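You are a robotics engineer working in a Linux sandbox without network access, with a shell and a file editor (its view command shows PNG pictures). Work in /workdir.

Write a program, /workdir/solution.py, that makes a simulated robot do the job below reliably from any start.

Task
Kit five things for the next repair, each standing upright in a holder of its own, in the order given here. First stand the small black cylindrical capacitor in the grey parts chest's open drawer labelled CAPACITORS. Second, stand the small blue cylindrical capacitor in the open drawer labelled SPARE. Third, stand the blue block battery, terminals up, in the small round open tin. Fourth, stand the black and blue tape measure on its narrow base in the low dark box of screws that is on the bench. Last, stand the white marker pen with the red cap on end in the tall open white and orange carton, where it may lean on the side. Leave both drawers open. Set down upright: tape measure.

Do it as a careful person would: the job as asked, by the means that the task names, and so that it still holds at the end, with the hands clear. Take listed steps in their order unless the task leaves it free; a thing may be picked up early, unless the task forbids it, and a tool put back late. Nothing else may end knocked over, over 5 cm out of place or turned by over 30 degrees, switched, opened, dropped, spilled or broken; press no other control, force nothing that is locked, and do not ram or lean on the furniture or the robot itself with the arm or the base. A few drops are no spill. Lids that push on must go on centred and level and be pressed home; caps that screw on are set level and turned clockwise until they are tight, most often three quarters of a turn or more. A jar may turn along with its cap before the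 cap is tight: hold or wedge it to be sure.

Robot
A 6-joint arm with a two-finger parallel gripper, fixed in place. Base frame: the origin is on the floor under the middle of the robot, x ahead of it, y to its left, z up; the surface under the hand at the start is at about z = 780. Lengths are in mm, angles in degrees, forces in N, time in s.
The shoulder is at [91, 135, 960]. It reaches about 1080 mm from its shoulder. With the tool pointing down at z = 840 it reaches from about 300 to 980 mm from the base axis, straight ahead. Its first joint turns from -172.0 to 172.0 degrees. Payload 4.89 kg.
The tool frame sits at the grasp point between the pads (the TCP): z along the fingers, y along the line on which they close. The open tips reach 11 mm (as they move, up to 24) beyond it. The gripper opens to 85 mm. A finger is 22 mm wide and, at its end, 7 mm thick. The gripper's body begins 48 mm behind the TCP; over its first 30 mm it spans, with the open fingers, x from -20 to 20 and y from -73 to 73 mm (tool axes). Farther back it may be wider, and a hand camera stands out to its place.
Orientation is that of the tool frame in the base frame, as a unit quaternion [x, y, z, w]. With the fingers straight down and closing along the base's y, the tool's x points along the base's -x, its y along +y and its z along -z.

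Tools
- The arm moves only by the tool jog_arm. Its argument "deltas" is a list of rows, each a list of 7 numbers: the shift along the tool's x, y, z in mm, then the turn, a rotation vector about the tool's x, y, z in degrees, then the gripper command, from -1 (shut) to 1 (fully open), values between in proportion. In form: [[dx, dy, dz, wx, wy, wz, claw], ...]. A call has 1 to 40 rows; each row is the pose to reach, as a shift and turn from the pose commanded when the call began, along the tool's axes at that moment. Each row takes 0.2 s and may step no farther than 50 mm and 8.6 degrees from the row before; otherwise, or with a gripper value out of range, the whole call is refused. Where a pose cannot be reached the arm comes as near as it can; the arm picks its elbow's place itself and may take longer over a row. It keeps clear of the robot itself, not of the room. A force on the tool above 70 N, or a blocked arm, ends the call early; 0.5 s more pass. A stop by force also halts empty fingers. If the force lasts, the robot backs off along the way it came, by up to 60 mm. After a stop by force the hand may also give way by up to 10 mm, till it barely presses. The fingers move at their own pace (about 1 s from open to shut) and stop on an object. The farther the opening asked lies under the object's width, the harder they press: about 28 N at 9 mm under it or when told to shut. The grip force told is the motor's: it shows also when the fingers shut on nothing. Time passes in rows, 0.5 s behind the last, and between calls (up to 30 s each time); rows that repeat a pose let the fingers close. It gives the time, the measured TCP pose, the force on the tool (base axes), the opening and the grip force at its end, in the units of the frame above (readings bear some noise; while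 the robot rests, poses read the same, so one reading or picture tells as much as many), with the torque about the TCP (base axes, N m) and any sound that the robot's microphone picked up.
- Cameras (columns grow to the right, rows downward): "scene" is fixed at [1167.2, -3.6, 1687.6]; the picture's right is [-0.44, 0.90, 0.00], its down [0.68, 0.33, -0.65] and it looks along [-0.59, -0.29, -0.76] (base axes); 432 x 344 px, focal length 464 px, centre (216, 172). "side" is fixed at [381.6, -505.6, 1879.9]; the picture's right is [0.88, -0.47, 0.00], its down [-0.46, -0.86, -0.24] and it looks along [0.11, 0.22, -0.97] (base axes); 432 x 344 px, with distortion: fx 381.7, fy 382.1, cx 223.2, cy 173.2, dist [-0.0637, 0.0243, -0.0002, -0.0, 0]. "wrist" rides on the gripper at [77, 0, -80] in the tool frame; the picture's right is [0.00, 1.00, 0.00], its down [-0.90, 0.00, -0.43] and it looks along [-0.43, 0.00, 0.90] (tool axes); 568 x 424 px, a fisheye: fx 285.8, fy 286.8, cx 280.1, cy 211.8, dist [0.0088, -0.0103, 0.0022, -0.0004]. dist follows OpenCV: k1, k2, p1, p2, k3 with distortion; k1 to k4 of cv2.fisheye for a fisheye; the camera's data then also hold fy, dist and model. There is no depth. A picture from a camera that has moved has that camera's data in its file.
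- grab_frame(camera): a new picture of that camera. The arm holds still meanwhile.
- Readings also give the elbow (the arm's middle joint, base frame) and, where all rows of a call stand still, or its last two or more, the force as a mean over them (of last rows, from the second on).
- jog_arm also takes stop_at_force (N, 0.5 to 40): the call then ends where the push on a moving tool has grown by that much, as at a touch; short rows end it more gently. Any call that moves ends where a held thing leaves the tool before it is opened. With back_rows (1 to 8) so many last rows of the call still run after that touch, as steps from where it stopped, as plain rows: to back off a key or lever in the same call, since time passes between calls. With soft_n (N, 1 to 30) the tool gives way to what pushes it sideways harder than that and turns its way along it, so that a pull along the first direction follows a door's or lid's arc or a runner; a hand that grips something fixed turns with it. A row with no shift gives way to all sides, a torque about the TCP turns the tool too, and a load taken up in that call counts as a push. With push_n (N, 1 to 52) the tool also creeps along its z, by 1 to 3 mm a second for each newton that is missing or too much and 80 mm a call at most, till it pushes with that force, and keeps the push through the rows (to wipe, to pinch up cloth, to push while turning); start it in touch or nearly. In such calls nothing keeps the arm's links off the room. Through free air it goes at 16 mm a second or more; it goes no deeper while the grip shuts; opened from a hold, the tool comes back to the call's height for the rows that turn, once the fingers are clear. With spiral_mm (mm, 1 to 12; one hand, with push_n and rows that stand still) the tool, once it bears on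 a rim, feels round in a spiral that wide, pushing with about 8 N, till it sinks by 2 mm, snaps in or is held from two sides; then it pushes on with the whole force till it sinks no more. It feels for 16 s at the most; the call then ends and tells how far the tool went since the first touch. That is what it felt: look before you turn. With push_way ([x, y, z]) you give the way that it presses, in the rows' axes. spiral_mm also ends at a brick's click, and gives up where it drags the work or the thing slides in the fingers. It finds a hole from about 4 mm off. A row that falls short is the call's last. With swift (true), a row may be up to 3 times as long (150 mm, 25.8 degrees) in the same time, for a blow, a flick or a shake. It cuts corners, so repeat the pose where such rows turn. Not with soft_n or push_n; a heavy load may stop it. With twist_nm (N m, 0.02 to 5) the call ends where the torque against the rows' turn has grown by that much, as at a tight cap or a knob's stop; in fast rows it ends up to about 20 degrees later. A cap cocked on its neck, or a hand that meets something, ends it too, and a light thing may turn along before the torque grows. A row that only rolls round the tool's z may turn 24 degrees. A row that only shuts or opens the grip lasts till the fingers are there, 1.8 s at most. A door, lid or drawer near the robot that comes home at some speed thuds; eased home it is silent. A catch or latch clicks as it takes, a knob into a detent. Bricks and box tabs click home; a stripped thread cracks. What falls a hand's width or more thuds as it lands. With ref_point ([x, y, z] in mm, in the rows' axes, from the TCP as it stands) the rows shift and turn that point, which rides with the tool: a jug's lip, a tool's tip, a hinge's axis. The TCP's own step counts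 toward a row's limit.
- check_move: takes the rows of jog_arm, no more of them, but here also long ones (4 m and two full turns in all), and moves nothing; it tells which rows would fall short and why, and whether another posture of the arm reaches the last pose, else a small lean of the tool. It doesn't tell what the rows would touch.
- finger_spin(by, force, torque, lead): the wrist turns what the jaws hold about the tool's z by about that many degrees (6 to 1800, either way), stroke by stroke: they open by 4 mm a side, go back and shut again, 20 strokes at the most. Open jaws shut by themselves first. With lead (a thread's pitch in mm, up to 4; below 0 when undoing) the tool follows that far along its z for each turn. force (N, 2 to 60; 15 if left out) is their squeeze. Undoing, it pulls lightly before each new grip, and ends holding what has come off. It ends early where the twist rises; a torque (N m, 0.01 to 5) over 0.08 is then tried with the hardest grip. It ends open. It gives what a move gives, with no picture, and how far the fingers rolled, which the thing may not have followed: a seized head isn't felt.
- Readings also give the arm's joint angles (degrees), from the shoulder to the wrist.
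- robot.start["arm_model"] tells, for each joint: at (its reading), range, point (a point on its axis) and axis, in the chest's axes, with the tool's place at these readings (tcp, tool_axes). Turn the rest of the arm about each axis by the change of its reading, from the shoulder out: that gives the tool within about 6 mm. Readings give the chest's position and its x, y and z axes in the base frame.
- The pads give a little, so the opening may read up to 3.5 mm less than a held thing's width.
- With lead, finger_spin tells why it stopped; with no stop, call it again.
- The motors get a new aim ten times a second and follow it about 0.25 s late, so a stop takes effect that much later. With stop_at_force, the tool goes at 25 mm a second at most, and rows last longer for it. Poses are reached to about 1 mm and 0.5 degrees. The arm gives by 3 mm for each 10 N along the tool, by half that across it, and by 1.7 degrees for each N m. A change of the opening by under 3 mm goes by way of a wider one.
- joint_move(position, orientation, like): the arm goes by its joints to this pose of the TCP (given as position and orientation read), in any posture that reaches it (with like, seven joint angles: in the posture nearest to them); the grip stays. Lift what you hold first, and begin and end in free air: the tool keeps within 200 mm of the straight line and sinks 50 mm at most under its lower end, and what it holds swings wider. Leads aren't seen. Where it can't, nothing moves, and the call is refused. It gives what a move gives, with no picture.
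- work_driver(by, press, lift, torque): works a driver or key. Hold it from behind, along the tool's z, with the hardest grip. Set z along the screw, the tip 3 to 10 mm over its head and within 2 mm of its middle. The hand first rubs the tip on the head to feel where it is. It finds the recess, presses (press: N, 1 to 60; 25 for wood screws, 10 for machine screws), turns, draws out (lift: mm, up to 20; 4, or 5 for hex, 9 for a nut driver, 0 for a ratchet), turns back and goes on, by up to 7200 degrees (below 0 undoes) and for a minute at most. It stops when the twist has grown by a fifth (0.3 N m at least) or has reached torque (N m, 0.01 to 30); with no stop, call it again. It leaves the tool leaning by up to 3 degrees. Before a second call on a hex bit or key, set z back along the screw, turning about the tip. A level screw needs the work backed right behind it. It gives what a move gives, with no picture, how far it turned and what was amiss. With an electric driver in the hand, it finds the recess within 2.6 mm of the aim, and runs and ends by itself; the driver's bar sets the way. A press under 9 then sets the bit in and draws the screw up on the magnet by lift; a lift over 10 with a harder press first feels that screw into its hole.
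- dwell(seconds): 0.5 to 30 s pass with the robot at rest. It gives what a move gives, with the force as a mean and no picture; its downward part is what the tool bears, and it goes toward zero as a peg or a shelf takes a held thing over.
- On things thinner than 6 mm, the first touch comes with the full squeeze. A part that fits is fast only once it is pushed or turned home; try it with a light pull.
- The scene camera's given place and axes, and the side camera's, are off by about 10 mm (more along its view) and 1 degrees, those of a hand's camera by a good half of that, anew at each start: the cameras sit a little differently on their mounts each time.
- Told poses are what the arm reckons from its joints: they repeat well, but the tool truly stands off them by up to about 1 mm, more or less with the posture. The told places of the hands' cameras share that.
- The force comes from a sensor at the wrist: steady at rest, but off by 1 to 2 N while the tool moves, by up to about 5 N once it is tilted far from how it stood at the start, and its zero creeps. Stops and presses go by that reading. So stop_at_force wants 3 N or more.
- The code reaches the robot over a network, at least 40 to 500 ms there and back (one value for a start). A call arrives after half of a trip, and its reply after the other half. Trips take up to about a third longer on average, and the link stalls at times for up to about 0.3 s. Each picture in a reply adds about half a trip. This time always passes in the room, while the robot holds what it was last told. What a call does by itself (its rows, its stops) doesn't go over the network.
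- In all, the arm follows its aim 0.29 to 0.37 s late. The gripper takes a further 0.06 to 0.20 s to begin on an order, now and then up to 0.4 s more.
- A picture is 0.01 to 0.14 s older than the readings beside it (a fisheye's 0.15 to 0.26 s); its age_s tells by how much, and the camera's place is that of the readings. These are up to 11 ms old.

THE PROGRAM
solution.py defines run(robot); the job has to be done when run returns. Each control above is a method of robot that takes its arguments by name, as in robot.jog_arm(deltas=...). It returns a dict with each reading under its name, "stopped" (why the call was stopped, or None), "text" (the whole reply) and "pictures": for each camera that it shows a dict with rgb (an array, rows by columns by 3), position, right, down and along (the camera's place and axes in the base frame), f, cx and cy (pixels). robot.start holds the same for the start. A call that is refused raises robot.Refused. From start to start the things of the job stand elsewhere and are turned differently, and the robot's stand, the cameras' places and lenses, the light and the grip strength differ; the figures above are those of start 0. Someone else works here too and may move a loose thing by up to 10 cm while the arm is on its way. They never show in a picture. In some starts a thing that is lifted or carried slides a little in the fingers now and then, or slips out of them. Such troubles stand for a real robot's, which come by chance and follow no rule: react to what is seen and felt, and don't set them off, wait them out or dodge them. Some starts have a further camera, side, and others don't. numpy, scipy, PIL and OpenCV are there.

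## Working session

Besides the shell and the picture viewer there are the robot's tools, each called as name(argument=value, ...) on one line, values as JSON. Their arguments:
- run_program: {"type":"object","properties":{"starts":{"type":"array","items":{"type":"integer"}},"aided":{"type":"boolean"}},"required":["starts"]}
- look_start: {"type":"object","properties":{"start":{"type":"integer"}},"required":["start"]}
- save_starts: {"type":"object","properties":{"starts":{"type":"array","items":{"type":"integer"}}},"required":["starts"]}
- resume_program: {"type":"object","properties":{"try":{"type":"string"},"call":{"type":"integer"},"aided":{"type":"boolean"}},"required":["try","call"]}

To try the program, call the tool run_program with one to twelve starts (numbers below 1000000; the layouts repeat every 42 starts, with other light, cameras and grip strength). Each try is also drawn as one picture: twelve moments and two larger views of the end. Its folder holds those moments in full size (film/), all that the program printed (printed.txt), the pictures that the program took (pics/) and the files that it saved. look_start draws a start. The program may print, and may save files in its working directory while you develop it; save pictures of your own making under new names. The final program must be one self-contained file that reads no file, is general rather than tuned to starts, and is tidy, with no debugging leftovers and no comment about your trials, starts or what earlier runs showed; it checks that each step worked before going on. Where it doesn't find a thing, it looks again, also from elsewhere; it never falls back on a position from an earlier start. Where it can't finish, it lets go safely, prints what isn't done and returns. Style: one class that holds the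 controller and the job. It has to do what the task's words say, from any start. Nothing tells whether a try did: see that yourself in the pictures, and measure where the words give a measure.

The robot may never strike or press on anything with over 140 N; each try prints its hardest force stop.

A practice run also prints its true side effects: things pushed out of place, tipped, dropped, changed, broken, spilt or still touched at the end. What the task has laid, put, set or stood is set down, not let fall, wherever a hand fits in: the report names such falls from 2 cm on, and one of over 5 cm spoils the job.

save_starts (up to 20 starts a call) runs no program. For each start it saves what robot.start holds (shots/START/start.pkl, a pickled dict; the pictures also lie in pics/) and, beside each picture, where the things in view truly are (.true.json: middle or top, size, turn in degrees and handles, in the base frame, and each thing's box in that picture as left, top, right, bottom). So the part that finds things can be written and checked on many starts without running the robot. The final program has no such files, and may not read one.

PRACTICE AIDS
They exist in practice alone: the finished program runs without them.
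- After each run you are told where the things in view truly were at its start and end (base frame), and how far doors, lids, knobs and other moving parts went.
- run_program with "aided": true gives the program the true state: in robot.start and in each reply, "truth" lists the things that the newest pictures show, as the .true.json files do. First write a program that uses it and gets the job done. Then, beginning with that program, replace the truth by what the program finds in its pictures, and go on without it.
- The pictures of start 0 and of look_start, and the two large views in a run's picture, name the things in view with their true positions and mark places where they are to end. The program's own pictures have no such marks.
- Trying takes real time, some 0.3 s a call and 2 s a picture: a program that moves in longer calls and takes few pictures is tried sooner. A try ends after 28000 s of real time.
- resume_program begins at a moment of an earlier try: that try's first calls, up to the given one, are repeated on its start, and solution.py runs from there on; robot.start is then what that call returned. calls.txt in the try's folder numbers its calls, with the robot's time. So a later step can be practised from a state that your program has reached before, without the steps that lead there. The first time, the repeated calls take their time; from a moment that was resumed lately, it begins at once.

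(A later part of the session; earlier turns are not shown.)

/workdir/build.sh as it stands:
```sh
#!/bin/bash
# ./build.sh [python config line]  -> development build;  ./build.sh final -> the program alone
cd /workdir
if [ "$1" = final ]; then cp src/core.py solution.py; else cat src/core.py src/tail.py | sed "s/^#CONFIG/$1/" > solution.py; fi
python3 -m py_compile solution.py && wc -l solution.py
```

```bash
cd /workdir && sed -n 760,1149p src/core.py
```

```text
    def look_round(self, point, yaws, back=50):
        """Views of a point on the bench with the camera on the given headings, as far as the arm reaches."""
        stances = ((back, back / 9), (50, 0), (0, 0), (100, 15), (-40, -20), (170, 25))
        return [self.look() for yaw in yaws if self.peer(
            np.r_[point[:2] - off * self.heading(yaw)[:2], point[2] + 190 - min(off, 130) / 3, yaw, tilt, 0]
            for off, tilt in stances)]

    def inspect(self, thing, point, radius):
        """The best sighting of a thing round a point, or in a drawer near it, from three sides; with the views."""
        near = np.r_[point[:2], BENCH]
        yaws = self.bearing(near) + np.array([-110, -15, 80])
        views = self.look_round(near, yaws if self.pose[3] < yaws[1] else yaws[::-1])
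        grounds = [self.around(near, radius)]
        for drawer in (self.things['SPARE'], self.things['CAPACITORS']):
            if 'capacitor' in thing.name and self.beside(drawer, near) < 60:
                grounds.append(self.grid(drawer.place + [0, 0, DRAWER_FLOOR, 0], (52, 44), 2))
        best = self.best_sighting(thing, views, grounds)
        best.views = views
        return best

    def seek(self, thing):
        """Finds a thing anew, round its last place and, if it may have rolled, all over; tells whether it did."""
        if not self.load:
            self.grip = 85.0
        rolls = thing.name in dict(STEPS)
        best = self.inspect(thing, thing.place, 170 if rolls else STRAY + 15)
        if best.score < 0.7:
            lead = thing
            if rolls:
                grounds = [self.around(np.r_[thing.place[:2], BENCH], 280), self.strip(2)]
                lead = self.best_sighting(thing, best.views + [self.view(*shot) for shot in self.sweep()], grounds)
            if lead is thing or lead.score > 0.4:
                best = max(best, self.inspect(thing, lead.place, STRAY + 15), key=lambda sighting: sighting.score)
        unmoved = best.score > 0 and best.rest == thing.rest and np.linalg.norm(best.place[:3] - thing.place[:3]) < 3
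        found, steady = best.score > (0.35 if unmoved else 0.55), (thing.steady + 1) * unmoved
        if found:
            vars(thing).update(vars(best))
            if thing.rest in ('side', 'edge') and thing.name != 'marker':
                self.face_top(thing)
        thing.missed, thing.found, thing.steady = False, self.reading['time_s'], steady
        return found

    def best_sighting(self, thing, views, grounds):
        """The best place for a thing on some grids. Look-alikes, which the survey showed already, count for less."""
        found = [sighting for ground in grounds
                 for sighting in self.sightings(thing.name, self.rests(thing), views, ground, [thing])]
        for sighting in found:
            if sighting.score > 0.3 and all(self.beside(old, sighting.place[:3]) > sighting.size[0] / 2
                                            for old in self.first.things):
                sighting.score -= 1.5 * max(self.score(sighting, self.first.views) - 0.35, 0)
        return max(found, key=lambda sighting: sighting.score, default=Record(score=0.0))

    def find_strays(self, point):
        """Finds anew the things near a point that were missed, and names them."""
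        strays = [thing for thing in self.obstacles() if thing.missed and self.beside(thing, point[:3]) < 300]
        for thing in strays:
            self.seek(thing)
        return [thing.name for thing in strays]

    def mind_neighbours(self):
        """Before the hand goes down: has the move replanned if a thing near it was missed."""
        if strays := self.find_strays(self.pose):
            raise InterruptedError(f'the {strays[0]} seemed to have moved')

    def face_top(self, thing):
        """Looks at a fallen thing from all sides and turns its heading away from its foot, the plainer end."""
        views = self.look_round(thing.place, self.yaws(thing.place, 90, thing.place[3]), 130)
        views = [view for view in views if self.score(thing, [view]) > 0.35]
        best = self.best_sighting(thing, views, [self.around(thing.place, 40)])
        if best.score > 0.55:
            vars(thing).update(vars(best))
        if thing.rest != 'up' and thing.shape.period == 180:
            lead = self.plainness(thing, views, 1) - self.plainness(thing, views, -1)
            thing.place[3] += 180 * (lead > 0)
            thing.unclear = abs(lead) < 0.06

    def plainness(self, thing, views, end):
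        """How evenly dark or blue one end face of a lying thing is, from the views that face it."""
        length, width, height = thing.size
        across, up = np.meshgrid(*[np.linspace(-0.3, 0.3, 9)] * 2)
        face = self.world(np.dstack([0 * up + end * length / 2, across * width, (up + 0.5) * height]), thing.place)
        marks = []
        for view in views:
            if end * self.local(view.eye, thing.place)[0] > length / 2 + 0.25 * (view.eye[2] - thing.place[2]):
                pixels = self.project(view, face)
                grey = self.sample(view.grey, pixels)
                marks.append(self.sample(view.ink + view.blue, pixels).mean() - grey.std() / (grey.mean() + 1))
        return np.mean(marks) if marks else 0.6 + thing.shape.tones[1, 0]

    # Grasping

    def grasps(self, thing, plain=False):
        """The best way to take a thing so that it can be stood up, or if plain just so that it can be shifted."""
        length, width, height = thing.size
        ways, leaning = [], thing.rest != 'up' and not plain
        if leaning:
            marker = thing.name == 'marker'
            for yaw in self.yaws(thing.place, 180 if marker else 360, thing.place[3]):
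                end = math.copysign(1, math.cos(math.radians(yaw - thing.place[3])))
                along = 49 if marker else max(10, length / 2.6) - length / 2
                for tilt, cost in ((-45, 0), (-38, 2), (-52, 2)) if marker else ((-52, 0), (-57, 1)):
                    lift = 2 + 11 * math.sin(math.radians(-tilt))
                    ways.append(([end * along, 0, lift], yaw, tilt, width, cost))
        else:
            depth = GRIP_HEIGHT[thing.name] if thing.rest == 'up' else max(3, height - 20)
            for tilt in (0, -15, 15, -30, 30) if plain else [self.drawer_tilt(thing)]:
                for yaw in self.yaws(thing.place, 10 if thing.round else 90 if plain else 180, thing.place[3]):
                    span = width if abs(self.wrap(yaw - thing.place[3], 180)) < 45 else length
                    offsets = (0, -length / 4, length / 4) if thing.rest != 'up' and span == width else (0,)
                    if span < 75 and (span == width or 'capacitor' not in thing.name):
                        ways += [([along, 0, depth + abs(tilt) / 5], yaw, tilt, span, abs(tilt) / 6 + 4 * bool(along))
                                 for along in offsets]
        options = []
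        for aim, yaw, tilt, span, cost in ways:
            for spare, tight in ((20, 0), (10, 5)):
                option = Record(aim=aim, turn=yaw - thing.place[3], tilt=tilt, width=span, leaning=leaning,
                                opening=min(span + spare, 85), cost=cost + tight + abs(yaw - self.bench.place[3]) / 60)
                option.pose = self.grasp_pose(thing, option)
                options.append(option)
        return self.choose(options, lambda option: option.opening, [thing], least=-3 if plain else 1.5)

    def grasp_pose(self, thing, grasp):
        pose = np.r_[self.world(grasp.aim, thing.place), thing.place[3] + grasp.turn, grasp.tilt, 0]
        pose[:3] -= self.axes(pose)[:, 2] * self.tip(grasp.width)
        return pose

    def drawer_tilt(self, thing):
        """The least outward tilt with which the hand reaches over a thing's holder, if that is a drawer."""
        drawer = self.things[dict(STEPS)[thing.name]]
        if drawer.shape:
            return 0
        spot = self.world([-8, 0, 240], drawer.place)
        for tilt in range(0, 30, 5):
            if self.reaches(np.r_[spot, drawer.place[3], tilt, 0]):
                return tilt
        raise RuntimeError('the drawer is out of reach')

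    def pick(self, thing, grasp):
        """Takes hold of a thing, checking on the way down that it and its neighbours are where they were."""
        self.grip = grasp.opening
        self.travel(grasp.pose)
        views = [self.look()]
        if not self.confirm(thing, views):
            raise InterruptedError(f'the {thing.name} is not where it was')
        self.mind_neighbours()
        pose = self.grasp_pose(thing, grasp)
        self.move(self.at_height(pose, self.pose[2]))
        if self.creep(pose[2] + 50):
            raise InterruptedError('something is in the way of the hand')
        self.move(self.pose)
        views.append(self.look())
        if not self.confirm(thing, views[1:]):
            raise InterruptedError(f'the {thing.name} is not where it was')
        self.mind_neighbours()
        self.fit(thing, views, (1.5, 0.5))
        pose = self.grasp_pose(thing, grasp)
        self.move(self.at_height(pose, self.pose[2]))
        if self.creep(pose[2]):
            if self.pose[2] > pose[2] + 5:
                raise InterruptedError('something is in the way of the fingers')
            self.move(self.at_height(self.pose, self.pose[2] + 1.5))
        self.set_grip(0)
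        if not -5 < self.reading['opening'] - grasp.width < 5:
            self.set_grip(grasp.opening)
            raise InterruptedError(f'the fingers did not close on the {thing.name}')
        self.load = self.held(thing, grasp, self.pose, self.reading['opening'])
        self.move(self.at_height(self.pose, self.pose[2] + 25), pace=0.3)

    def held(self, thing, grasp, pose, opening):
        """A thing as the load of the hand at a pose: its underside, its foot and points on it, in the tool frame."""
        length, width, height = thing.size
        body = [point + [x, 0, 0] for x in np.linspace(-length / 2, length / 2, 2 + int(length / 20))
                for point in self.block(0, width, 0, height)]
        end = math.copysign(length / 2, -grasp.aim[0] if thing.name == 'marker' else -1)
        points = (self.world([[0, 0, 0], [end, 0, height / 2], *body], thing.place) - pose[:3]) @ self.axes(pose)
        points[:, 1] -= points[0, 1]
        return Record(thing=thing, grasp=grasp, width=opening, underside=points[0], foot=points[1],
                      cloud=np.unique(points[2:], axis=0), misses=0)

    # Setting down

    def placing(self, spot, yaw, raised, cost=0.0):
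        """The option that sets the load on a spot, either as it was found or raised onto its foot."""
        load = self.load
        pose = np.r_[spot[:3], yaw, load.grasp.tilt + 90 * raised, 0]
        pose[:3] -= self.axes(pose) @ (load.foot if raised else load.underside)
        return Record(pose=pose, spot=np.array(spot[:3]), cost=cost + abs(yaw - self.pose[3]) / 60)

    def carry(self, goal):
        """Takes the load to above a pose, low and over empty bench away from the edges, turning it on the way."""
        start, end = (pose[:2] + (self.axes(pose) @ self.load.cloud.mean(0))[:2] for pose in (self.pose, goal))
        stops = np.vstack([self.strip(30).reshape(-1, 3)[:, :2], start, end])
        costs = 0
        for point, weight in ((start, 1.0), (end, 1.5)):
            line = np.insert(np.linspace(stops, point, 16, axis=1), 2, BENCH, axis=2)
            inland = (self.local(line, self.bench.place)[..., :2] - self.bench.corner).min(-1)
            risk = np.exp(-np.maximum(self.room(line), 0) / 30) + 2 * np.exp(-np.maximum(inland, 0) / 60)
            costs = costs + weight * np.linalg.norm(stops - point, axis=1) * (0.12 + risk.mean(1)) + 100 * risk[:, 0]
        for stop in stops[np.argsort(costs)]:
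            poses = self.route(self.pose + np.r_[stop - start, 0, 0, 0, 0], goal + np.r_[stop - end, 0, 0, 0, 0], goal)
            if self.reachable(poses):
                self.move(*poses, pace=0.6)
                return
        raise RuntimeError(f'there is no way to carry the {self.load.thing.name}')

    def lower(self, option, rest, ease, spare):
        """Feels the load down onto its spot, lets go and draws the hand up."""
        load, z = self.load, option.pose[2]
        self.move(self.at_height(option.pose, self.pose[2]))
        touched = self.creep(z + 14, 5, 5) or self.creep(z - 8, 1.2, 4)
        if not touched or self.pose[2] > z + SLIDE + 1:
            load.misses += 1
            raise InterruptedError(f'the {load.thing.name} did not come down on its place')
        if ease:
            self.move(self.at_height(self.pose, self.pose[2] + ease))
        self.load = None
        place = np.r_[option.spot, self.pose[3] - load.grasp.turn]
        vars(load.thing).update(vars(self.thing(load.thing.name, rest, place)))
        self.set_grip(load.grasp.width + spare)
        low = self.pose[2]
        if self.creep(low + 30):
            self.creep(low)
            self.set_grip(load.grasp.width + spare / 2)
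            if self.creep(low + 30):
                raise RuntimeError('the fingers are caught')
        self.move(self.at_height(self.pose, low + 75), pace=0.4)

    def put_down(self, raised, accept=None):
        """Sets the load on a free spot of the bench, as it was found or raised onto its foot."""
        spots = self.strip(40).reshape(-1, 3)
        costs = np.linalg.norm(spots[:, :2] - self.pose[:2], axis=1) / 50 - np.minimum(self.room(spots), 90) / 5
        roomy = self.room(spots) > self.load.thing.size[0] / 2 + 15
        options = [self.placing(spots[i], yaw, raised, costs[i])
                   for i in np.argsort(costs + 99 * ~roomy)[:min(roomy.sum(), 20)] for yaw in self.yaws(spots[i], 30)]
        option = self.choose(options, lambda _: self.load.width + 20, accept=accept)
        if option is None:
            raise RuntimeError('there is no free spot on the bench')
        self.carry(option.pose)
        self.look()
        self.mind_neighbours()
        try:
            self.lower(option, 'up' if raised else self.load.thing.rest, 0, 14)
        except InterruptedError:
            cell = (self.local(option.spot, self.bench.place)[:2] - self.bench.corner) / 4
            cv2.circle(self.bench.room, tuple(map(int, cell)), 16, 0, -1)
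            raise

    def handy(self, option):
        """Whether the empty hand could take the load for the job from where an option sets it down."""
        load, thing = self.load, self.load.thing
        self.load, place = None, thing.place
        grasps = []
        for error in (-5, 0, 5):
            thing.place = np.r_[option.spot, option.pose[3] - load.grasp.turn + error]
            grasps.append(self.grasps(thing))
        self.load, thing.place = load, place
        return all(grasp and grasp.gap > 5 for grasp in grasps)

    def berth(self, holder):
        """The best option that stands the load in its holder."""
        if holder.shape:
            floor, skip = [0, 0, 2.5], [holder]
            yaws = self.yaws(holder.place, holder.shape.period or 10, holder.place[3])
        else:
            floor, skip, yaws = [-8, 0, DRAWER_FLOOR], list(self.things.values()), [holder.place[3]]
        options = [self.placing(self.world(floor, holder.place), yaw, self.load.grasp.leaning) for yaw in yaws]
        return self.choose(options, lambda _: self.load.width + 6, skip, least=-6)

    def put_in(self, holder):
        """Stands the load in its holder."""
        load, option = self.load, self.berth(holder)
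        if option is None:
            raise RuntimeError('the hand has no room at the holder')
        self.carry(option.pose)
        if holder.shape:
            before = holder.place.copy()
            self.expect(holder)
            option = self.placing(self.world(self.local(option.spot, before), holder.place),
                                  option.pose[3] + holder.place[3] - before[3], load.grasp.leaning)
            if holder.size[2] > 100:
                self.move(self.at_height(option.pose, self.pose[2]))
                if self.creep(option.pose[2] + holder.size[2] - 25, 5, 5):
                    load.misses += 1
                    raise InterruptedError(f'the {load.thing.name} met the rim')
                self.expect(holder)
        self.lower(option, 'up', *RELEASE.get(load.thing.name, (0, 7)))

    def expect(self, holder):
        """Looks whether a loose holder and its neighbours are still in place, and finds them anew if not."""
        self.move(self.pose)
        if not self.confirm(holder, [self.look()]):
            holder.missed = True
            self.creep(self.pose[2] + 40, force=20)
            self.seek(holder)
            raise InterruptedError(f'the {holder.name} is not where it was')
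        self.mind_neighbours()

    def stands_in_drawer(self, thing):
        """Looks from two sides, if need be, whether a thing stands where it was set down."""
        turned = next((pose for yaw in (25, -25) if self.reaches(pose := self.pose + [0, 0, 0, yaw, 0, 0])),
                      self.pose)
        for pose in (self.pose, turned):
            self.travel(pose)
            best = self.best_sighting(thing, [self.look()], [self.around(thing.place, 30)])
            if best.score > 0.45 and best.rest == 'up':
                return True
            self.grip = 85.0
        return False

    def stands_in_holder(self, thing, holder):
        """Finds a loose holder anew and looks whether the thing's colour shows in it."""
        filled = self.things[holder.name] = self.thing(holder.name, 'filled', holder.place)
        del self.things[thing.name]
        views = filled.views if self.seek(filled) else []
        self.things[thing.name] = thing
        cue, least = TELLTALE[thing.name]
        inside = self.world(self.shapes[thing.name]['up'].parts[0], filled.place)
        if sum(self.shows(view, inside, cue) - least for view in views) > 0:
            return True
        holder.place = filled.place
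        self.things[holder.name] = holder
        return False

    # The job

    def stow(self, thing, holder):
        """One step of the job: gets a thing to stand in its holder, from wherever it is."""
        known, shifted = True, False
        for _ in range(20):
            try:
                if not self.load:
                    if not known and not self.seek(thing):
                        if holder.shape and self.stands_in_holder(thing, holder):
                            return
                        raise RuntimeError(f'the {thing.name} is nowhere to be seen')
                    self.find_strays(thing.place)
                    known = False
                    grasp = None if thing.unclear and not shifted else self.grasps(thing)
                    handy = grasp is not None
                    grasp = grasp or self.grasps(thing, plain=True)
                    if grasp is None:
                        raise RuntimeError(f'the hand has no room at the {thing.name}')
                    self.pick(thing, grasp)
                if not handy:
                    unclear = thing.unclear
                    self.put_down(False, self.handy)
                    known, shifted = not unclear, True
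                elif self.load.misses > 2:
                    self.put_down(False)
                elif grasp.leaning and thing.name != 'marker':
                    self.put_down(True)
                else:
                    self.put_in(holder)
                    if self.stands_in_holder(thing, holder) if holder.shape else self.stands_in_drawer(thing):
                        return
            except InterruptedError as trouble:
                print(f'Trying again: {trouble}.')
                self.creep(self.pose[2] + 30, force=20)
        raise RuntimeError(f'the {thing.name} would not go in')

    def withdraw(self):
        """Sets down whatever is still in the hand, on a free spot or else straight below, and takes the hand clear."""
        for attempt in range(4):
            try:
                if self.load and attempt < 2:
                    self.put_down(False)
                elif self.load:
                    self.creep(BENCH, 3, 4)
                    width, self.load = self.load.width, None
                    self.set_grip(width + 7)
                self.travel(self.home)
                return
            except (InterruptedError, RuntimeError, self.robot.Refused) as trouble:
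                print(f'While withdrawing: {trouble}.')

    def run(self):
        left = list(STEPS)
        try:
            self.survey()
            while left:
                self.stow(*(self.things[name] for name in left[0]))
                del self.things[left[0][0]]
                print('Done: {} in {}.'.format(*left.pop(0)))
        except Exception as trouble:
            print(f'Stopped: {trouble}. Not done: ' + '; '.join(f'{thing} in {holder}' for thing, holder in left) + '.')
        self.withdraw()


def run(robot):
    Kitter(robot).run()
```

```bash
cd /workdir && ls runs | tail -12; ls runs/021_start100*; grep -v '^$' runs/021_start100*/printed.txt | cut -c1-220 | head -120; cat src/tail.py
```

```text
020_start55
020_start61
020_start64
020_start70
021_start100
021_start101
021_start102
021_start103
021_start104
021_start105
021_start106
021_start107
calls.txt
film
film.png
log2.pkl
pics
printed.txt
solution.py
    t4.1 move move [ 239.6 -415.5 1160.2  -60.   -15.     0. ] off [-0.4  0.2  0.2] F [-0.2, -0.2, 0.2] w 85.1  
  PIC 1 run/survey/survey
    t7.2 move move [ 435.  -202.9 1160.   -25.1  -14.8    0.1] off [-0.  -0.1  0. ] F [-0.3, 0.0, 0.5] w 85.1  
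  PIC 2 run/survey/survey
    t10.2 move move [ 472.6   83.4 1160.3   10.   -15.    -0.1] off [-0.1  0.   0.3] F [0.3, -0.2, 0.8] w 85.1  
  PIC 3 run/survey/survey
    t13.6 visit peer [ 791.7   58.9 1059.9  -20.4  -10.1   -0. ] off [ 0.  -0.1 -0.1] F [0.3, 0.3, 0.6] w 85.1  
  PIC 4 survey/sweep/visit
    t16.9 visit peer [ 644.6   68.7 1039.7  -75.6    0.1    0. ] off [ 0.   0.1 -0.3] F [0.2, 0.1, 0.3] w 85.1  
  PIC 5 survey/sweep/visit
    t19.7 visit peer [ 693.5 -121.3 1040.   -45.4  -25.    -0. ] off [-0.2  0.2  0. ] F [0.3, 0.2, 0.2] w 85.1  
  PIC 6 survey/sweep/visit
    t22.6 visit peer [ 532.8  -97.4 1059.8  -45.6   10.    18.1] off [ 0.3  0.1 -0.2] F [0.3, 0.2, 0.9] w 85.1  
  PIC 7 survey/sweep/visit
    t25.9 visit peer [ 553.6 -259.  1049.7   -5.5  -24.9   -0. ] off [-0.1  0.1 -0.3] F [1.0, -0.2, 0.8] w 85.1  
  PIC 8 survey/sweep/visit
    t29.9 visit peer [ 378.5 -220.9 1060.   -85.5  -10.   -15. ] off [ 0.  -0.1  0. ] F [-0.1, -0.1, -0.6] w 85.1  
  PIC 9 survey/sweep/visit
    t32.8 visit peer [ 393.1 -375.2 1040.2  -45.6  -20.1    0.1] off [0.5 0.1 0.2] F [-0.1, -0.1, 0.1] w 85.1  
  PIC 10 survey/sweep/visit
    t35.5 visit peer [ 532.6 -517.9 1050.2  -45.6   10.1   -0.1] off [-0.1  0.   0.2] F [0.1, 1.3, -0.1] w 85.1  
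  PIC 11 survey/survey/visit
    t37.9 visit peer [ 653.6 -440.8 1050.   -45.4    5.    -0. ] off [-0.1  0.4  0. ] F [-0.3, 0.3, 0.7] w 85.1  
  PIC 12 survey/survey/visit
    t40.4 visit peer [ 610.6 -497.2 1160.   -45.3   28.     0. ] off [-0.2  0.2 -0. ] F [0.5, 1.2, 0.1] w 85.1  
  PIC 13 survey/survey/visit
  SEE chest 3 up [ 751. -661.  -45.] 0.75 | up [ 680. -589.  -45.] 0.39 | up [ 772. -588.   44.] 0.37
  SEE knob 3 up [ 547. -590.  -45.] 0.91 | up [ 681. -456.  -45.] 0.88 | up [ 683. -463.  -45.] 0.70
  WORD [ 593.7 -636.2  780.   -44.6] 4.13
  WORD [ 727.7 -502.3  780.   -44.6] 9.12
  SEE black capacitor 10 up [556. -72. -46.] 0.87 | up [902. -80. -46.] 0.77 | up [ 767. -231.  -46.] 0.76
  SEE blue capacitor 10 up [ 342. -181.  -46.] 0.89 | up [427. -89. -46.] 0.71 | up [672.  43. -46.] 0.69
  SEE battery 10 up [421. -86. -13.] 0.83 | up [423. -91.  61.] 0.66 | up [425. -83.  80.] 0.59
  SEE tin 10 up [ 579. -310.  -46.] 0.95 | up [ 473. -344.  -46.] 0.64 | up [ 477. -323.  -46.] 0.60
  SEE tape measure 10 up [698.  30. -44.] 0.97 | up [ 472. -331.   78.] 0.62 | up [ 405. -317.   76.] 0.57
  SEE screw box 10 up [ 441. -325.  -13.] 0.97 | up [ 436. -324.  -13.] 0.85 | up [ 442. -320.   -7.] 0.77
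  SEE marker 10 side [749. 164.  73.] 0.96 | side [774. 248. 254.] 0.77 | side [ 434. -522.  112.] 0.59
  SEE carton 10 up [ 486. -163.   -2.] 0.97 | up [939. -75.  -3.] 0.67 | up [1017.   21.  -37.] 0.57
  SEE battery 10 up [421. -86. -13.] 0.83 | up [423. -91.  61.] 0.66 | up [417. -91.  90.] 0.61
    t59.7 look_round peer [ 448.6  -44.3  971.  -123.4    5.5    0.1] off [0.  0.2 0.2] F [0.8, 0.1, 0.4] w 85.1  
  PIC 14 look_round
  WATCH blue_ca 0.94 black_c 0.99
    t64.0 look_round peer [377.4 -62.3 953.5 -28.5   5.6   0.1] off [0.3 0.2 0.2] F [1.1, 1.0, 0.5] w 85.1  
  PIC 15 look_round
  WATCH carton 0.90 blue_ca 1.00 black_c 1.00
    t68.4 look_round peer [ 401.2 -132.1  953.2   66.6    5.5   -0.1] off [ 0.   0.  -0.1] F [-0.5, 0.6, -0.1] w 85.1  
  PIC 16 look_round
  WATCH carton 0.94 tin 0.91 blue_ca 0.57
  SEE battery 3 up [422. -86. -15.] 0.92 | up [419. -81.  35.] 0.57 | edge [431. -92. -17.] 0.53
  BEST battery up [422. -86. -15.] 0.92 old 0.00
BENCH [645.7 -91.4 780.  -45.5] 979.012117063357 MOUNT [-1.1 -3.8  2.6  0.5 -0.2  0.1]
THING chest [ 750.8 -660.5  780.   -44.6] 0.00 
THING SPARE [ 593.7 -636.2  780.   -44.6] 0.00 ERR [-0.3  0.8] 0.4 tilt None
THING ('SPARE', 'wall', 0) [ 552.4 -595.5  780.   -44.6] 0.00 
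THING ('SPARE', 'wall', -43) [ 563.5 -666.8  780.   -44.6] 0.00 
THING ('SPARE', 'wall', 43) [ 623.9 -605.6  780.   -44.6] 0.00 
THING CAPACITORS [ 727.7 -502.3  780.   -44.6] 0.00 ERR [-1.3 -0.3] 0.4 tilt None
THING ('CAPACITORS', 'wall', 0) [ 686.4 -461.5  780.   -44.6] 0.00 
THING ('CAPACITORS', 'wall', -43) [ 697.5 -532.9  780.   -44.6] 0.00 
THING ('CAPACITORS', 'wall', 43) [ 757.9 -471.7  780.   -44.6] 0.00 
THING ('back of the bench', -1) [  251.7 -1123.3   780.    -44.6] 0.00 
THING ('back of the bench', 1) [1207.2 -155.6  780.   -44.6] 0.00 
THING screw box [ 441.1 -324.8  780.   -12.7] 0.97 ERR [0.1 0.2] 0.3 tilt 0
THING tape measure [698.1  30.3 780.  -43.7] 0.97 ERR [-1.9 -1.7] -0.7 tilt 1
THING carton [ 485.9 -163.   780.    -2.2] 0.97 ERR [-2.1 -2. ] 0.8 tilt 0
THING marker [749.4 164.1 780.   72.8] 0.96 ERR [-2.6  0.1] -0.2 tilt 0
THING tin [ 579.5 -310.   780.   -45.5] 0.95 ERR [-1.5 -0. ] 0.0 tilt 0
THING blue capacitor [ 342.4 -180.6  780.   -45.5] 0.89 ERR [-1.6 -0.6] 0.0 tilt 0
THING black capacitor [555.5 -72.1 780.  -45.5] 0.87 ERR [-1.5 -1.1] 0.0 tilt 0
THING battery [421.9 -85.6 780.  -15.4] 0.92 ERR [-0.1 -0.6] -3.4 tilt 0
PICK black capacitor up [555.5 -72.1 809.5 -65.5   0.    0. ] 36.0 gap 15.4
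    t75.1 move move [555.5 -72.1 949.3 -65.4   0.   -0. ] off [-0.1  0.   0.1] F [-0.3, 0.1, 0.2] w 36.4  
  PIC 17 pick
  WATCH tape_me 0.98 blue_ca 0.97 black_c 1.00 battery 1.00
  SEE black capacitor 1 up [555. -72. -46.] 1.00 | side [554. -70. 117.] 0.69 | side [554. -79.  32.] 0.51
  BEST black capacitor up [555. -72. -46.] 1.00 old 0.87
  CONFIRM black capacitor True 1.00 by [-0.4  0.4  0. ] ERR [-1.9 -0.7] 0.0 tilt 0
    t76.8 move move [555.3 -71.9 949.4 -65.6   0.   -0. ] off [ 0.1 -0.2  0.1] F [-0.1, 0.6, 0.3] w 36.4  
    t81.1 pick creep [555.2 -71.8 859.8 -65.6   0.1  -0. ] off [-0.   0.1  0.3] F [0.3, 0.3, 0.6] w 36.4  
    t82.4 move move [555.2 -71.8 860.  -65.6   0.1  -0.1] off [-0.1  0.1  0.2] F [0.1, 0.5, 0.5] w 36.4  
  PIC 18 pick
  WATCH black_c 0.97 battery 0.89
  SEE black capacitor 1 up [555. -71. -46.] 0.98 | side [558. -76. 112.] 0.73 | up [559. -79. -46.] 0.51
  BEST black capacitor up [555. -71. -46.] 0.98 old 0.87
  CONFIRM black capacitor True 0.98 by [0.2 0.1 0. ] ERR [-1.6 -0.6] 0.0 tilt 0
    t84.0 move move [555.2 -71.7 860.1 -65.6   0.   -0. ] off [-0.1 -0.   0.1] F [0.5, 0.5, 0.0] w 36.4  
    t86.9 pick creep [555.5 -71.3 809.3 -65.6   0.   -0. ] off [ 0.2  0.3 -0.2] F [0.2, 0.1, 0.9] w 36.4  
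    t88.8 pick set_grip [555.6 -71.2 809.2 -65.6   0.   -0. ] off [ 0.1  0.2 -0. ] F [0.4, -0.3, 0.6] w 15.7  
    t90.7 move move [555.6 -71.2 834.1 -65.7   0.   -0. ] off [ 0.1 -0.1 -0.2] F [0.4, 0.7, -0.7] w 15.7  
Trying again: the black capacitor FUMBLED at 0.37, [ 593. -182.  870.], 339 from goal.
    t97.0 stow creep [ 593.3 -182.4  900.5  -44.6   -0.4   -0. ] off [0.  0.1 0.2] F [-0.1, 0.3, -0.4] w 28.3  
    t101.7 look_round peer [ 624.9 -143.7  953.7 -128.9    5.5   -0.1] off [0.  0.  0.3] F [-0.3, 0.6, 0.1] w 85.1  
  PIC 19 look_round
  WATCH tin 0.91 black_c 0.00! battery 0.48!
    t106.0 look_round peer [ 552.2 -154.7  953.1  -33.9    5.7    0. ] off [ 0.2  0.1 -0.3] F [0.6, 0.6, -0.1] w 85.1  
  PIC 20 look_round
  WATCH screw_b 0.99 tape_me 1.00 carton 0.95 black_c 0.00!
    t110.3 look_round peer [ 569.2 -226.7  953.4   61.2    5.6   -0. ] off [-0.1 -0.2  0.1] F [-0.5, 0.9, -0.2] w 85.1  
  PIC 21 look_round
  WATCH tin 0.87 blue_ca 0.54 black_c 0.00!
  SEE black capacitor 3 side [ 550. -165.   66.] 0.97 | side [ 764. -228.  -46.] 0.72 | side [ 758. -222.  130.] 0.70
  BEST black capacitor side [ 550. -165.   66.] 0.97 old 0.01
    t117.4 look_round peer [ 604.2  -46.7  938.5 -114.4   14.4   -0.1] off [ 0.2 -0.  -0. ] F [0.0, 0.2, 0.7] w 85.1  
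  PIC 22 look_round
  WATCH carton 0.96 black_c 0.83 battery 0.73
    t121.7 look_round peer [ 431.7 -111.3  938.9  -24.5   14.6    0. ] off [-0.2 -0.   0.2] F [-0.1, 0.4, 0.0] w 85.1  
  PIC 23 look_round
  WATCH screw_b 1.00 carton 0.93 blue_ca 1.00 battery 0.98
    t126.0 look_round peer [ 496.2 -283.1  938.2   65.5   14.5   -0.1] off [-0.4  0.3 -0.5] F [-0.3, 0.0, 0.1] w 85.1  
  PIC 24 look_round
  WATCH screw_b 0.96 tin 0.91 blue_ca 0.42 black_c 1.00
  SEE black capacitor 2 side [ 551. -165.   65.] 0.83 | up [ 548. -172.  -46.] 0.70 | side [ 548. -173.   65.] 0.65
  BEST black capacitor side [ 551. -165.   65.] 0.83 old 0.01
  END black capacitor side 1 0.64
  END black capacitor side -1 0.70
SOUGHT black capacitor side [ 551.  -165.5  780.    65.2] 0.83 ERR [-1.  -5.5] -89.8 tilt 90 [552.0, -160.0, 788.0]
PICK black capacitor side [ 558.8 -148.7  810.2 -114.8   30.     0. ] 26.0 gap 2.5
    t133.4 move move [ 558.9 -148.5  951.4 -114.8   30.    -0. ] off [ 0.1  0.2 -0. ] F [1.2, 0.8, 1.5] w 26.0  
  PIC 25 pick
  WATCH carton 0.96 tin 0.94 blue_ca 0.78 black_c 0.56 battery 0.76


# ---- development tail ----
import pickle, sys, time, traceback
np.set_printoptions(suppress=True, precision=1, linewidth=190)
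DROP, ONLY, FUMBLE = {}, None, None
#CONFIG


class Dev(Kitter):
    def __init__(self, robot):
        self.log, self.true, self.seen_true, self.carries = [], {}, {}, {}
        super().__init__(robot)
        self.note(robot.start)
        self.keep(robot.start['pictures']['wrist'], 'start')
        self.drop = dict(DROP)

    def note(self, r):
        if 'truth' not in r: return
        names = {'block battery': 'battery', 'small tin': 'tin', 'tape measure': 'tape measure', 'box of wood screws': 'screw box', 'marker pen': 'marker', 'light bulb box': 'carton', 'capacitors drawer': 'CAPACITORS', 'spare drawer': 'SPARE'}
        self.raw = r['truth']
        caps = [x for x in r['truth'] if x['name'] == 'capacitor']
        if len(caps) == 2: self.true['black capacitor'], self.true['blue capacitor'] = caps
        elif caps:
            k = [n for n in ('black capacitor', 'blue capacitor') if n in self.true]
            same = [n for n in k if self.true[n]['centre'] == caps[0]['centre']]
            if k and not same and getattr(self, 'current', '') in k: self.true[self.current] = caps[0]
        for x in r['truth']:
            if x.get('centre', [0, 0, 0])[2] < 1200 and x['name'] in names and ('top' if 'drawer' in x['name'] else 'centre') in x: self.true[names[x['name']]] = x

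    def keep(self, p, tag):
        p = dict(p); p['rgb'] = cv2.imencode('.png', p['rgb'])[1]
        self.log.append(dict(tag=tag, pic=p, pose=self.pose.copy(), opening=self.reading['opening'], true=dict(self.true), t=self.reading['time_s'], cloud=self.load.cloud if self.load else None, current=getattr(self, 'current', ''),
                             things={k: (getattr(t, 'rest', None), t.place.copy(), t.size) for k, t in self.things.items()}))

    def err(self, name):
        t, x = self.things.get(name), self.true.get(name)
        if t is None or x is None: return ''
        c = np.array(x.get('centre', x.get('top')))
        per = t.shape.period if t.shape else 90
        return 'ERR %s %.1f tilt %s' % (t.place[:2] - c[:2], self.wrap(t.place[3] - x.get('yaw', 0), per) if per else 0, x.get('tilt'))

    def shoot(self):
        r = self.robot.grab_frame(camera='wrist')
        self.note(r)
        tag = '/'.join(f.name for f in traceback.extract_stack()[-4:-1] if f.name not in ('look', '<listcomp>'))
        self.keep(r['pictures']['wrist'], tag)
        print('  PIC', len(self.log) - 1, tag)
        return r['pictures']['wrist'], self.pose.copy(), self.reading['opening']

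    def send(self, poses, **kw):
        try:
            return super().send(poses, **kw)
        finally:
            r = self.reading; self.note(r)
            print('    t%.1f' % r['time_s'], sys._getframe(2).f_code.co_name, sys._getframe(1).f_code.co_name, self.pose, 'off', (self.pose - poses[-1])[:3], 'F', r['ft_force'], 'w', r['opening'], (r['stopped'] or '')[:50], [l for l in r['text'].split('\n') if 'hear' in l] or '')

    def sightings(self, name, rests, views, points, skip=()):
        f = super().sightings(name, rests, views, points, skip)
        u = []
        for t in f:
            if all(np.linalg.norm(t.place[:2] - o.place[:2]) > 5 or t.rest != o.rest for o in u): u.append(t)
        print('  SEE', name, len(views), ' | '.join('%s %s %.2f' % (t.rest, t.place[[0, 1, 3]].round(), t.score) for t in u[:3]))
        return f

    def best_sighting(self, thing, views, grounds):
        b = super().best_sighting(thing, views, grounds)
        if b.score: print('  BEST', thing.name, b.rest, b.place[[0, 1, 3]].round(), '%.2f' % b.score, 'old %.2f' % self.score(b, self.first.views))
        return b

    def confirm(self, thing, views):
        old = thing.place.copy()
        ok = super().confirm(thing, views)
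        print('  CONFIRM', thing.name, ok, '%.2f' % self.score(thing, views), 'by', (thing.place - old)[[0, 1, 3]], self.err(thing.name))
        return ok

    def shows(self, view, points, cue):
        s = super().shows(view, points, cue); print('  SHOWS', cue, '%.3f' % s); return s

    def word_length(self, views, drawer):
        s = super().word_length(views, drawer); print('  WORD', drawer, '%.2f' % s); return s

    def survey(self):
        try: super().survey()
        except Exception: traceback.print_exc(file=sys.stdout); raise
        print('BENCH', self.bench.place, self.bench.length, 'MOUNT', self.mount)
        for k, t in self.things.items(): print('THING', k, t.place, '%.2f' % getattr(t, 'score', 0), self.err(k))

    def seek(self, thing):
        r = super().seek(thing)
        x = self.true.get(thing.name, {})
        print('SOUGHT', thing.name, thing.rest, thing.place, '%.2f' % getattr(thing, 'score', 0), 'NOT FOUND' if not r else self.err(thing.name), x.get('centre'))
        return r

    def pick(self, thing, grasp):
        print('PICK', thing.name, thing.rest, grasp.pose, grasp.opening, 'gap %.1f' % self.gap(self.hand(grasp.opening) @ self.axes(grasp.pose).T + grasp.pose[:3], [thing]))
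        super().pick(thing, grasp)

    def put_in(self, holder):
        name = self.load.thing.name
        self.practice(None, name) if self.drop.get(name) else super().put_in(holder)

    def plainness(self, thing, views, end):
        s = super().plainness(thing, views, end); print('  END', thing.name, thing.rest, end, '%.2f' % s); return s

    def look(self):
        v = super().look()
        seen = [(t.name, self.score(t, [v]), t.missed) for t in self.obstacles() if t.shape and self.in_sight(t, v)]
        print('  WATCH', ' '.join('%s %.2f%s' % (n[:7].replace(' ', '_'), s, '!' * int(m)) for n, s, m in seen))
        return v

    def practice(self, goal, name):
        height, tilt, roll = self.drop[name].pop(0)
        spots = self.strip(40).reshape(-1, 3)
        s = spots[np.argmax(np.minimum(self.room(spots), 100) - np.linalg.norm(spots[:, :2] - self.pose[:2], axis=1) / 20)]
        self.carry(np.r_[s[:2], self.pose[2:]])
        self.move(np.r_[s[:2], BENCH + height, self.pose[3], self.pose[4] + tilt, roll])
        print('PRACTICE DROP', name)
        load, self.load = self.load, None
        self.set_grip(85)
        self.move(np.r_[s[:2], BENCH + 200, self.pose[3], 0, 0])
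        load.thing.place[:2] = s[:2]
        raise InterruptedError('practice drop')

    def move(self, *goals, pace=1.0):
        if not (FUMBLE and sys._getframe(1).f_code.co_name == 'carry' and sys._getframe(2).f_code.co_name == 'put_in') or self.load.thing.name in self.carries:
            return super().move(*goals, pace=pace)
        load = self.load; self.carries[load.thing.name] = 1
        poses = self.eased(goals, pace)
        share = np.random.default_rng(int(self.home[0] * 10 + self.reading['time_s'] * 10)).uniform(*FUMBLE)
        n = max(int(share * (len(poses) - 2)), 2)
        poses = (poses + poses[-1:] * 3)[:n + 3]
        if len(poses) > 40: self.send(poses[:-30]); poses = poses[-30:]
        rows = self.rows(poses)
        for row in rows[-3:]: row[-1] = min((load.width + 12) / 42.5 - 1, 1)
        self.reading = self.robot.jog_arm(deltas=rows); self.pose = poses[-1].copy(); self.pose = self.measured()
        self.grip, self.load = load.width + 12, None
        load.thing.place[:2] = (self.pose[:3] + self.axes(self.pose) @ load.cloud.mean(0))[:2]
        raise InterruptedError('the %s FUMBLED at %.2f, %s, %.0f from goal' % (load.thing.name, share, self.pose[:3].round(), np.linalg.norm(self.pose[:2] - goals[-1][:2])))

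    def lower(self, option, rest, ease, spare):
        name = self.load.thing.name
        print('LOWER', name, option.pose)
        super().lower(option, rest, ease, spare)
        if self.true:
            r = self.robot.grab_frame(camera='wrist'); self.note(r)
            print('AFTER', [(n[:7], self.true[n].get('centre', self.true[n].get('top')), self.true[n].get('tilt')) for n in (name, dict(STEPS)[name]) if n in self.true])

    def stow(self, thing, holder):
        self.current = thing.name
        if ONLY and thing.name not in ONLY: return
        try: super().stow(thing, holder)
        except Exception as trouble:
            if not (FUMBLE and isinstance(trouble, RuntimeError)): traceback.print_exc(file=sys.stdout); raise
            print('Stopped (going on):', trouble, self.true.get(thing.name)); self.withdraw()
        print('TRUE', self.true.get(thing.name, ''))


def run(robot):
    job = Dev(robot)
    try:
        job.run()
    except Exception:
        traceback.print_exc(file=sys.stdout)
    finally:
        pickle.dump(dict(log=job.log, mount=job.mount, bench=job.bench and vars(job.bench), start={k: v for k, v in robot.start.items() if k != 'pictures'}), open('log2.pkl', 'wb'))
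        print('cpu', time.process_time())
        print('\n' * 2600 + '.')
```

```bash
cd /workdir && grep -E 'Trying|Done|Stopped|AFTER|LOWER|PICK|TRUE|SOUGHT' runs/021_start100*/printed.txt | cut -c1-200; tail -c 1500 runs/021_start100*/calls.txt; ls runs/021_start100*/film
```

```text
PICK black capacitor up [555.5 -72.1 809.5 -65.5   0.    0. ] 36.0 gap 15.4
Trying again: the black capacitor FUMBLED at 0.37, [ 593. -182.  870.], 339 from goal.
SOUGHT black capacitor side [ 551.  -165.5  780.    65.2] 0.83 ERR [-1.  -5.5] -89.8 tilt 90 [552.0, -160.0, 788.0]
PICK black capacitor side [ 558.8 -148.7  810.2 -114.8   30.     0. ] 26.0 gap 2.5
LOWER black capacitor [ 665.5  -99.5  810.1 -150.    30.     0. ]
AFTER [('black c', [653.0, -108.0, 788.0], 90), ('CAPACIT', [729.0, -502.0, 900.0], None)]
SOUGHT black capacitor side [ 648.  -110.2  780.    35.4] 0.99 ERR [-5.  -2.2] -86.6 tilt 90 [653.0, -108.0, 788.0]
PICK black capacitor side [ 661.7 -100.5  805.7   35.4  -52.     0. ] 36.0 gap 10.8
LOWER black capacitor [ 640.5 -124.3  808.9   60.    38.     0. ]
AFTER [('black c', [650.0, -108.0, 798.0], 0), ('CAPACIT', [729.0, -502.0, 900.0], None)]
SOUGHT black capacitor up [ 650.  -108.3  780.   -45.5] 1.00 ERR [-0.  -0.3] 0.0 tilt 0 [650.0, -108.0, 798.0]
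PICK black capacitor up [ 650.  -108.3  809.5  -45.5    0.     0. ] 36.0 gap 52.3
LOWER black capacitor [ 721.8 -496.5  930.1  -44.6    0.     0. ]
AFTER [('black c', [721.0, -498.0, 919.0], 0), ('CAPACIT', [729.0, -502.0, 900.0], None)]
TRUE {'name': 'capacitor', 'centre': [721.0, -498.0, 919.0], 'size': [16.0, 16.0, 36.0], 'yaw': 77.0, 'tilt': 0, 'foot_top_z': [901.0, 937.0]}
Done: black capacitor in CAPACITORS.
PICK blue capacitor up [ 342.4 -180.6  809.5  -45.5    0.     0. ] 36.0 gap 49.5
Trying again: the blue capacitor FUMBLED at 0.86, [ 578. -581. 1003.], 51 from goal.
SOUGHT blue capacitor up [ 568.2 -536.2  780.   -45.5] 1.00 ERR [-0.8 -0.2] 0.0 tilt 0 [569.0, -536.0, 798.0]
PICK blue capacitor up [ 561.3 -526.1  812.2  -55.5   30.     0. ] 36.0 gap 13.1
LOWER blue capacitor [643.3 -98.1 812.  -60.   30.    0. ]
AFTER [('blue ca', [650.0, -109.0, 798.0], 0), ('SPARE', [594.0, -637.0, 900.0], None)]
PICK blue capacitor up [ 649.5 -108.8  809.5  -50.3    0.     0. ] 36.0 gap 52.8
LOWER blue capacitor [ 588.2 -630.8  930.1  -44.6    0.     0. ]
AFTER [('blue ca', [588.0, -631.0, 919.0], 0), ('SPARE', [594.0, -637.0, 900.0], None)]
TRUE {'name': 'capacitor', 'centre': [588.0, -631.0, 919.0], 'size': [16.0, 16.0, 36.0], 'yaw': -92.0, 'tilt': 0, 'foot_top_z': [901.0, 937.0]}
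Done: blue capacitor in SPARE.
PICK battery up [421.9 -85.6 834.4 -15.4   0.    0. ] 37.5 gap 13.5
Trying again: the battery FUMBLED at 0.55, [ 614. -159.  966.], 155 from goal.
SOUGHT battery side [ 530.4 -339.5  780.    43.1] 0.65 ERR [-1.6 -1.5] -86.9 tilt 90 [532.0, -338.0, 789.0]
SOUGHT tin up [ 583.  -337.   780.   -45.5] 0.88 ERR [ 0. -0.] 0.0 tilt 0 [583.0, -337.0, 799.0]
Stopped (going on): the hand has no room at the battery {'name': 'block battery', 'centre': [532.0, -338.0, 789.0], 'size': [26.0, 18.0, 48.0], 'yaw': -50.0, 'tilt': 90, 'foot_top_z': [780.0, 797.0]}
TRUE {'name': 'block battery', 'centre': [532.0, -338.0, 789.0], 'size': [26.0, 18.0, 48.0], 'yaw': -50.0, 'tilt': 90, 'foot_top_z': [780.0, 797.0]}
Done: battery in tin.
PICK tape measure up [698.1  30.3 844.6 -43.7   0.    0. ] 52.0 gap 37.5
Trying again: the tape measure FUMBLED at 0.91, [ 446. -318.  978.], 8 from goal.
SOUGHT tape measure side [ 466.7 -241.7  780.    70.6] 0.74 ERR [0.7 0.3] -91.4 tilt 90 [466.0, -242.0, 796.0]
PICK tape measure side [ 465.3 -245.7  810.9   70.6   15.     0. ] 85 gap 9.8
Trying again: the tape measure is not where it was.
SOUGHT tape measure side [ 466.1 -241.9  780.    71.8] 0.75 ERR [0.1 0.1] -90.2 tilt 90 [466.0, -242.0, 796.0]
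PICK tape measure side [ 464.8 -245.9  810.9   71.8   15.     0. ] 85 gap 10.1
LOWER tape measure [ 647.2 -112.8  811.1   60.    15.     0. ]
AFTER [('tape me', [651.0, -107.0, 796.0], 90), ('screw b', [441.0, -325.0, 806.0], 0)]
PICK tape measure side [ 652.1 -104.2  800.8   60.   -52.     0. ] 85 gap 71.3
LOWER tape measure [ 647.1 -112.8  818.5   60.    38.     0. ]
AFTER [('tape me', [651.0, -108.0, 813.0], 1), ('screw b', [441.0, -325.0, 806.0], 0)]
SOUGHT tape measure up [ 650.2 -108.   780.   -28.3] 0.97 ERR [-0.8  0. ] 1.7 tilt 1 [651.0, -108.0, 813.0]
PICK tape measure up [ 650.2 -108.   844.6  -28.3    0.     0. ] 52.0 gap 66.8
LOWER tape measure [ 440.9 -325.   847.1  -11.1    0.     0. ]
AFTER [('tape me', [441.0, -326.0, 816.0], 1), ('screw b', [441.0, -325.0, 806.0], 0)]
SOUGHT screw box filled [ 442.  -324.5  780.   -12.7] 0.88 ERR [1.  0.5] 0.3 tilt 0 [441.0, -325.0, 806.0]
TRUE {'name': 'tape measure', 'centre': [441.0, -326.0, 816.0], 'size': [72.0, 32.0, 67.0], 'yaw': 169.0, 'tilt': 1, 'foot_top_z': [783.0, 850.0]}
Done: tape measure in screw box.
PICK marker side [ 729.9  100.8  807.  -107.2  -45.     0. ] 38.0 gap 119.4
Trying again: the marker FUMBLED at 0.47, [ 593. -221. 1047.], 131 from goal.
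SOUGHT marker side [ 599.  -213.2  780.    68.9] 0.86 ERR [-1.   1.8] -0.1 tilt 54 [600.0, -215.0, 788.0]
PICK marker side [ 622.9 -151.4  807.    68.9  -45.     0. ] 38.0 gap 61.1
LOWER marker [ 486.6 -179.2  915.9   87.8   45.     0. ]
AFTER [('marker', [488.0, -160.0, 850.0], 90), ('carton', [488.0, -161.0, 839.0], 0)]
SOUGHT carton filled [ 486.2 -161.9  780.    -1.9] 0.85 ERR [-1.8 -0.9] 1.1 tilt 0 [488.0, -161.0, 839.0]
TRUE {'name': 'marker pen', 'centre': [488.0, -160.0, 850.0], 'size': [135.0, 20.0, 18.0], 'yaw': 147.0, 'tilt': 90, 'foot_top_z': [783.0, 918.0]}
Done: marker in carton.
rm
360 817.2 s jog_arm
361 817.3 s grab_frame
362 819.2 s jog_arm
363 821.9 s jog_arm
364 823.6 s jog_arm
365 825.5 s jog_arm
366 832.6 s jog_arm
367 833.9 s jog_arm
368 834.0 s grab_frame
369 835.7 s jog_arm
370 841.0 s jog_arm
371 844.2 s jog_arm
372 846.0 s jog_arm
373 847.8 s jog_arm
374 849.9 s jog_arm
375 850.0 s grab_frame
376 853.8 s jog_arm
377 853.9 s grab_frame
378 858.1 s jog_arm
379 858.2 s grab_frame
380 862.4 s jog_arm
381 862.5 s grab_frame
382 867.1 s jog_arm
383 867.2 s grab_frame
384 869.2 s jog_arm
385 873.6 s jog_arm
386 874.9 s jog_arm
387 875.0 s grab_frame
388 876.8 s jog_arm
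389 879.7 s jog_arm
390 881.6 s jog_arm
391 883.5 s jog_arm
392 889.1 s jog_arm
393 891.0 s jog_arm
394 894.0 s jog_arm
395 894.1 s grab_frame
396 898.4 s jog_arm
397 898.5 s grab_frame
398 902.7 s jog_arm
399 902.8 s grab_frame
400 907.1 s jog_arm
401 907.2 s grab_frame
402 909.0 s jog_arm
403 913.5 s jog_arm
404 914.8 s jog_arm
405 914.9 s grab_frame
406 916.8 s jog_arm
407 919.5 s jog_arm
408 921.4 s jog_arm
409 923.3 s jog_arm
410 930.7 s jog_arm
411 932.0 s jog_arm
412 932.1 s grab_frame
413 933.6 s jog_arm
414 936.5 s jog_arm
415 937.8 s jog_arm
416 938.1 s grab_frame
417 939.6 s jog_arm
418 943.7 s jog_arm
419 947.2 s jog_arm
420 948.5 s jog_arm
421 950.0 s jog_arm
422 951.9 s jog_arm
423 954.0 s jog_arm
424 954.1 s grab_frame
425 957.0 s jog_arm
426 957.1 s grab_frame
427 961.4 s jog_arm
428 961.5 s grab_frame
429 965.7 s jog_arm
430 965.8 s grab_frame
431 971.4 s jog_arm
00_0s.png
01_38s.png
02_81s.png
03_126s.png
04_159s.png
05_232s.png
06_294s.png
07_427s.png
08_532s.png
09_739s.png
10_862s.png
11_971s.png
```

```bash
cd /workdir && ./build.sh final
```

```text
1149 solution.py
```

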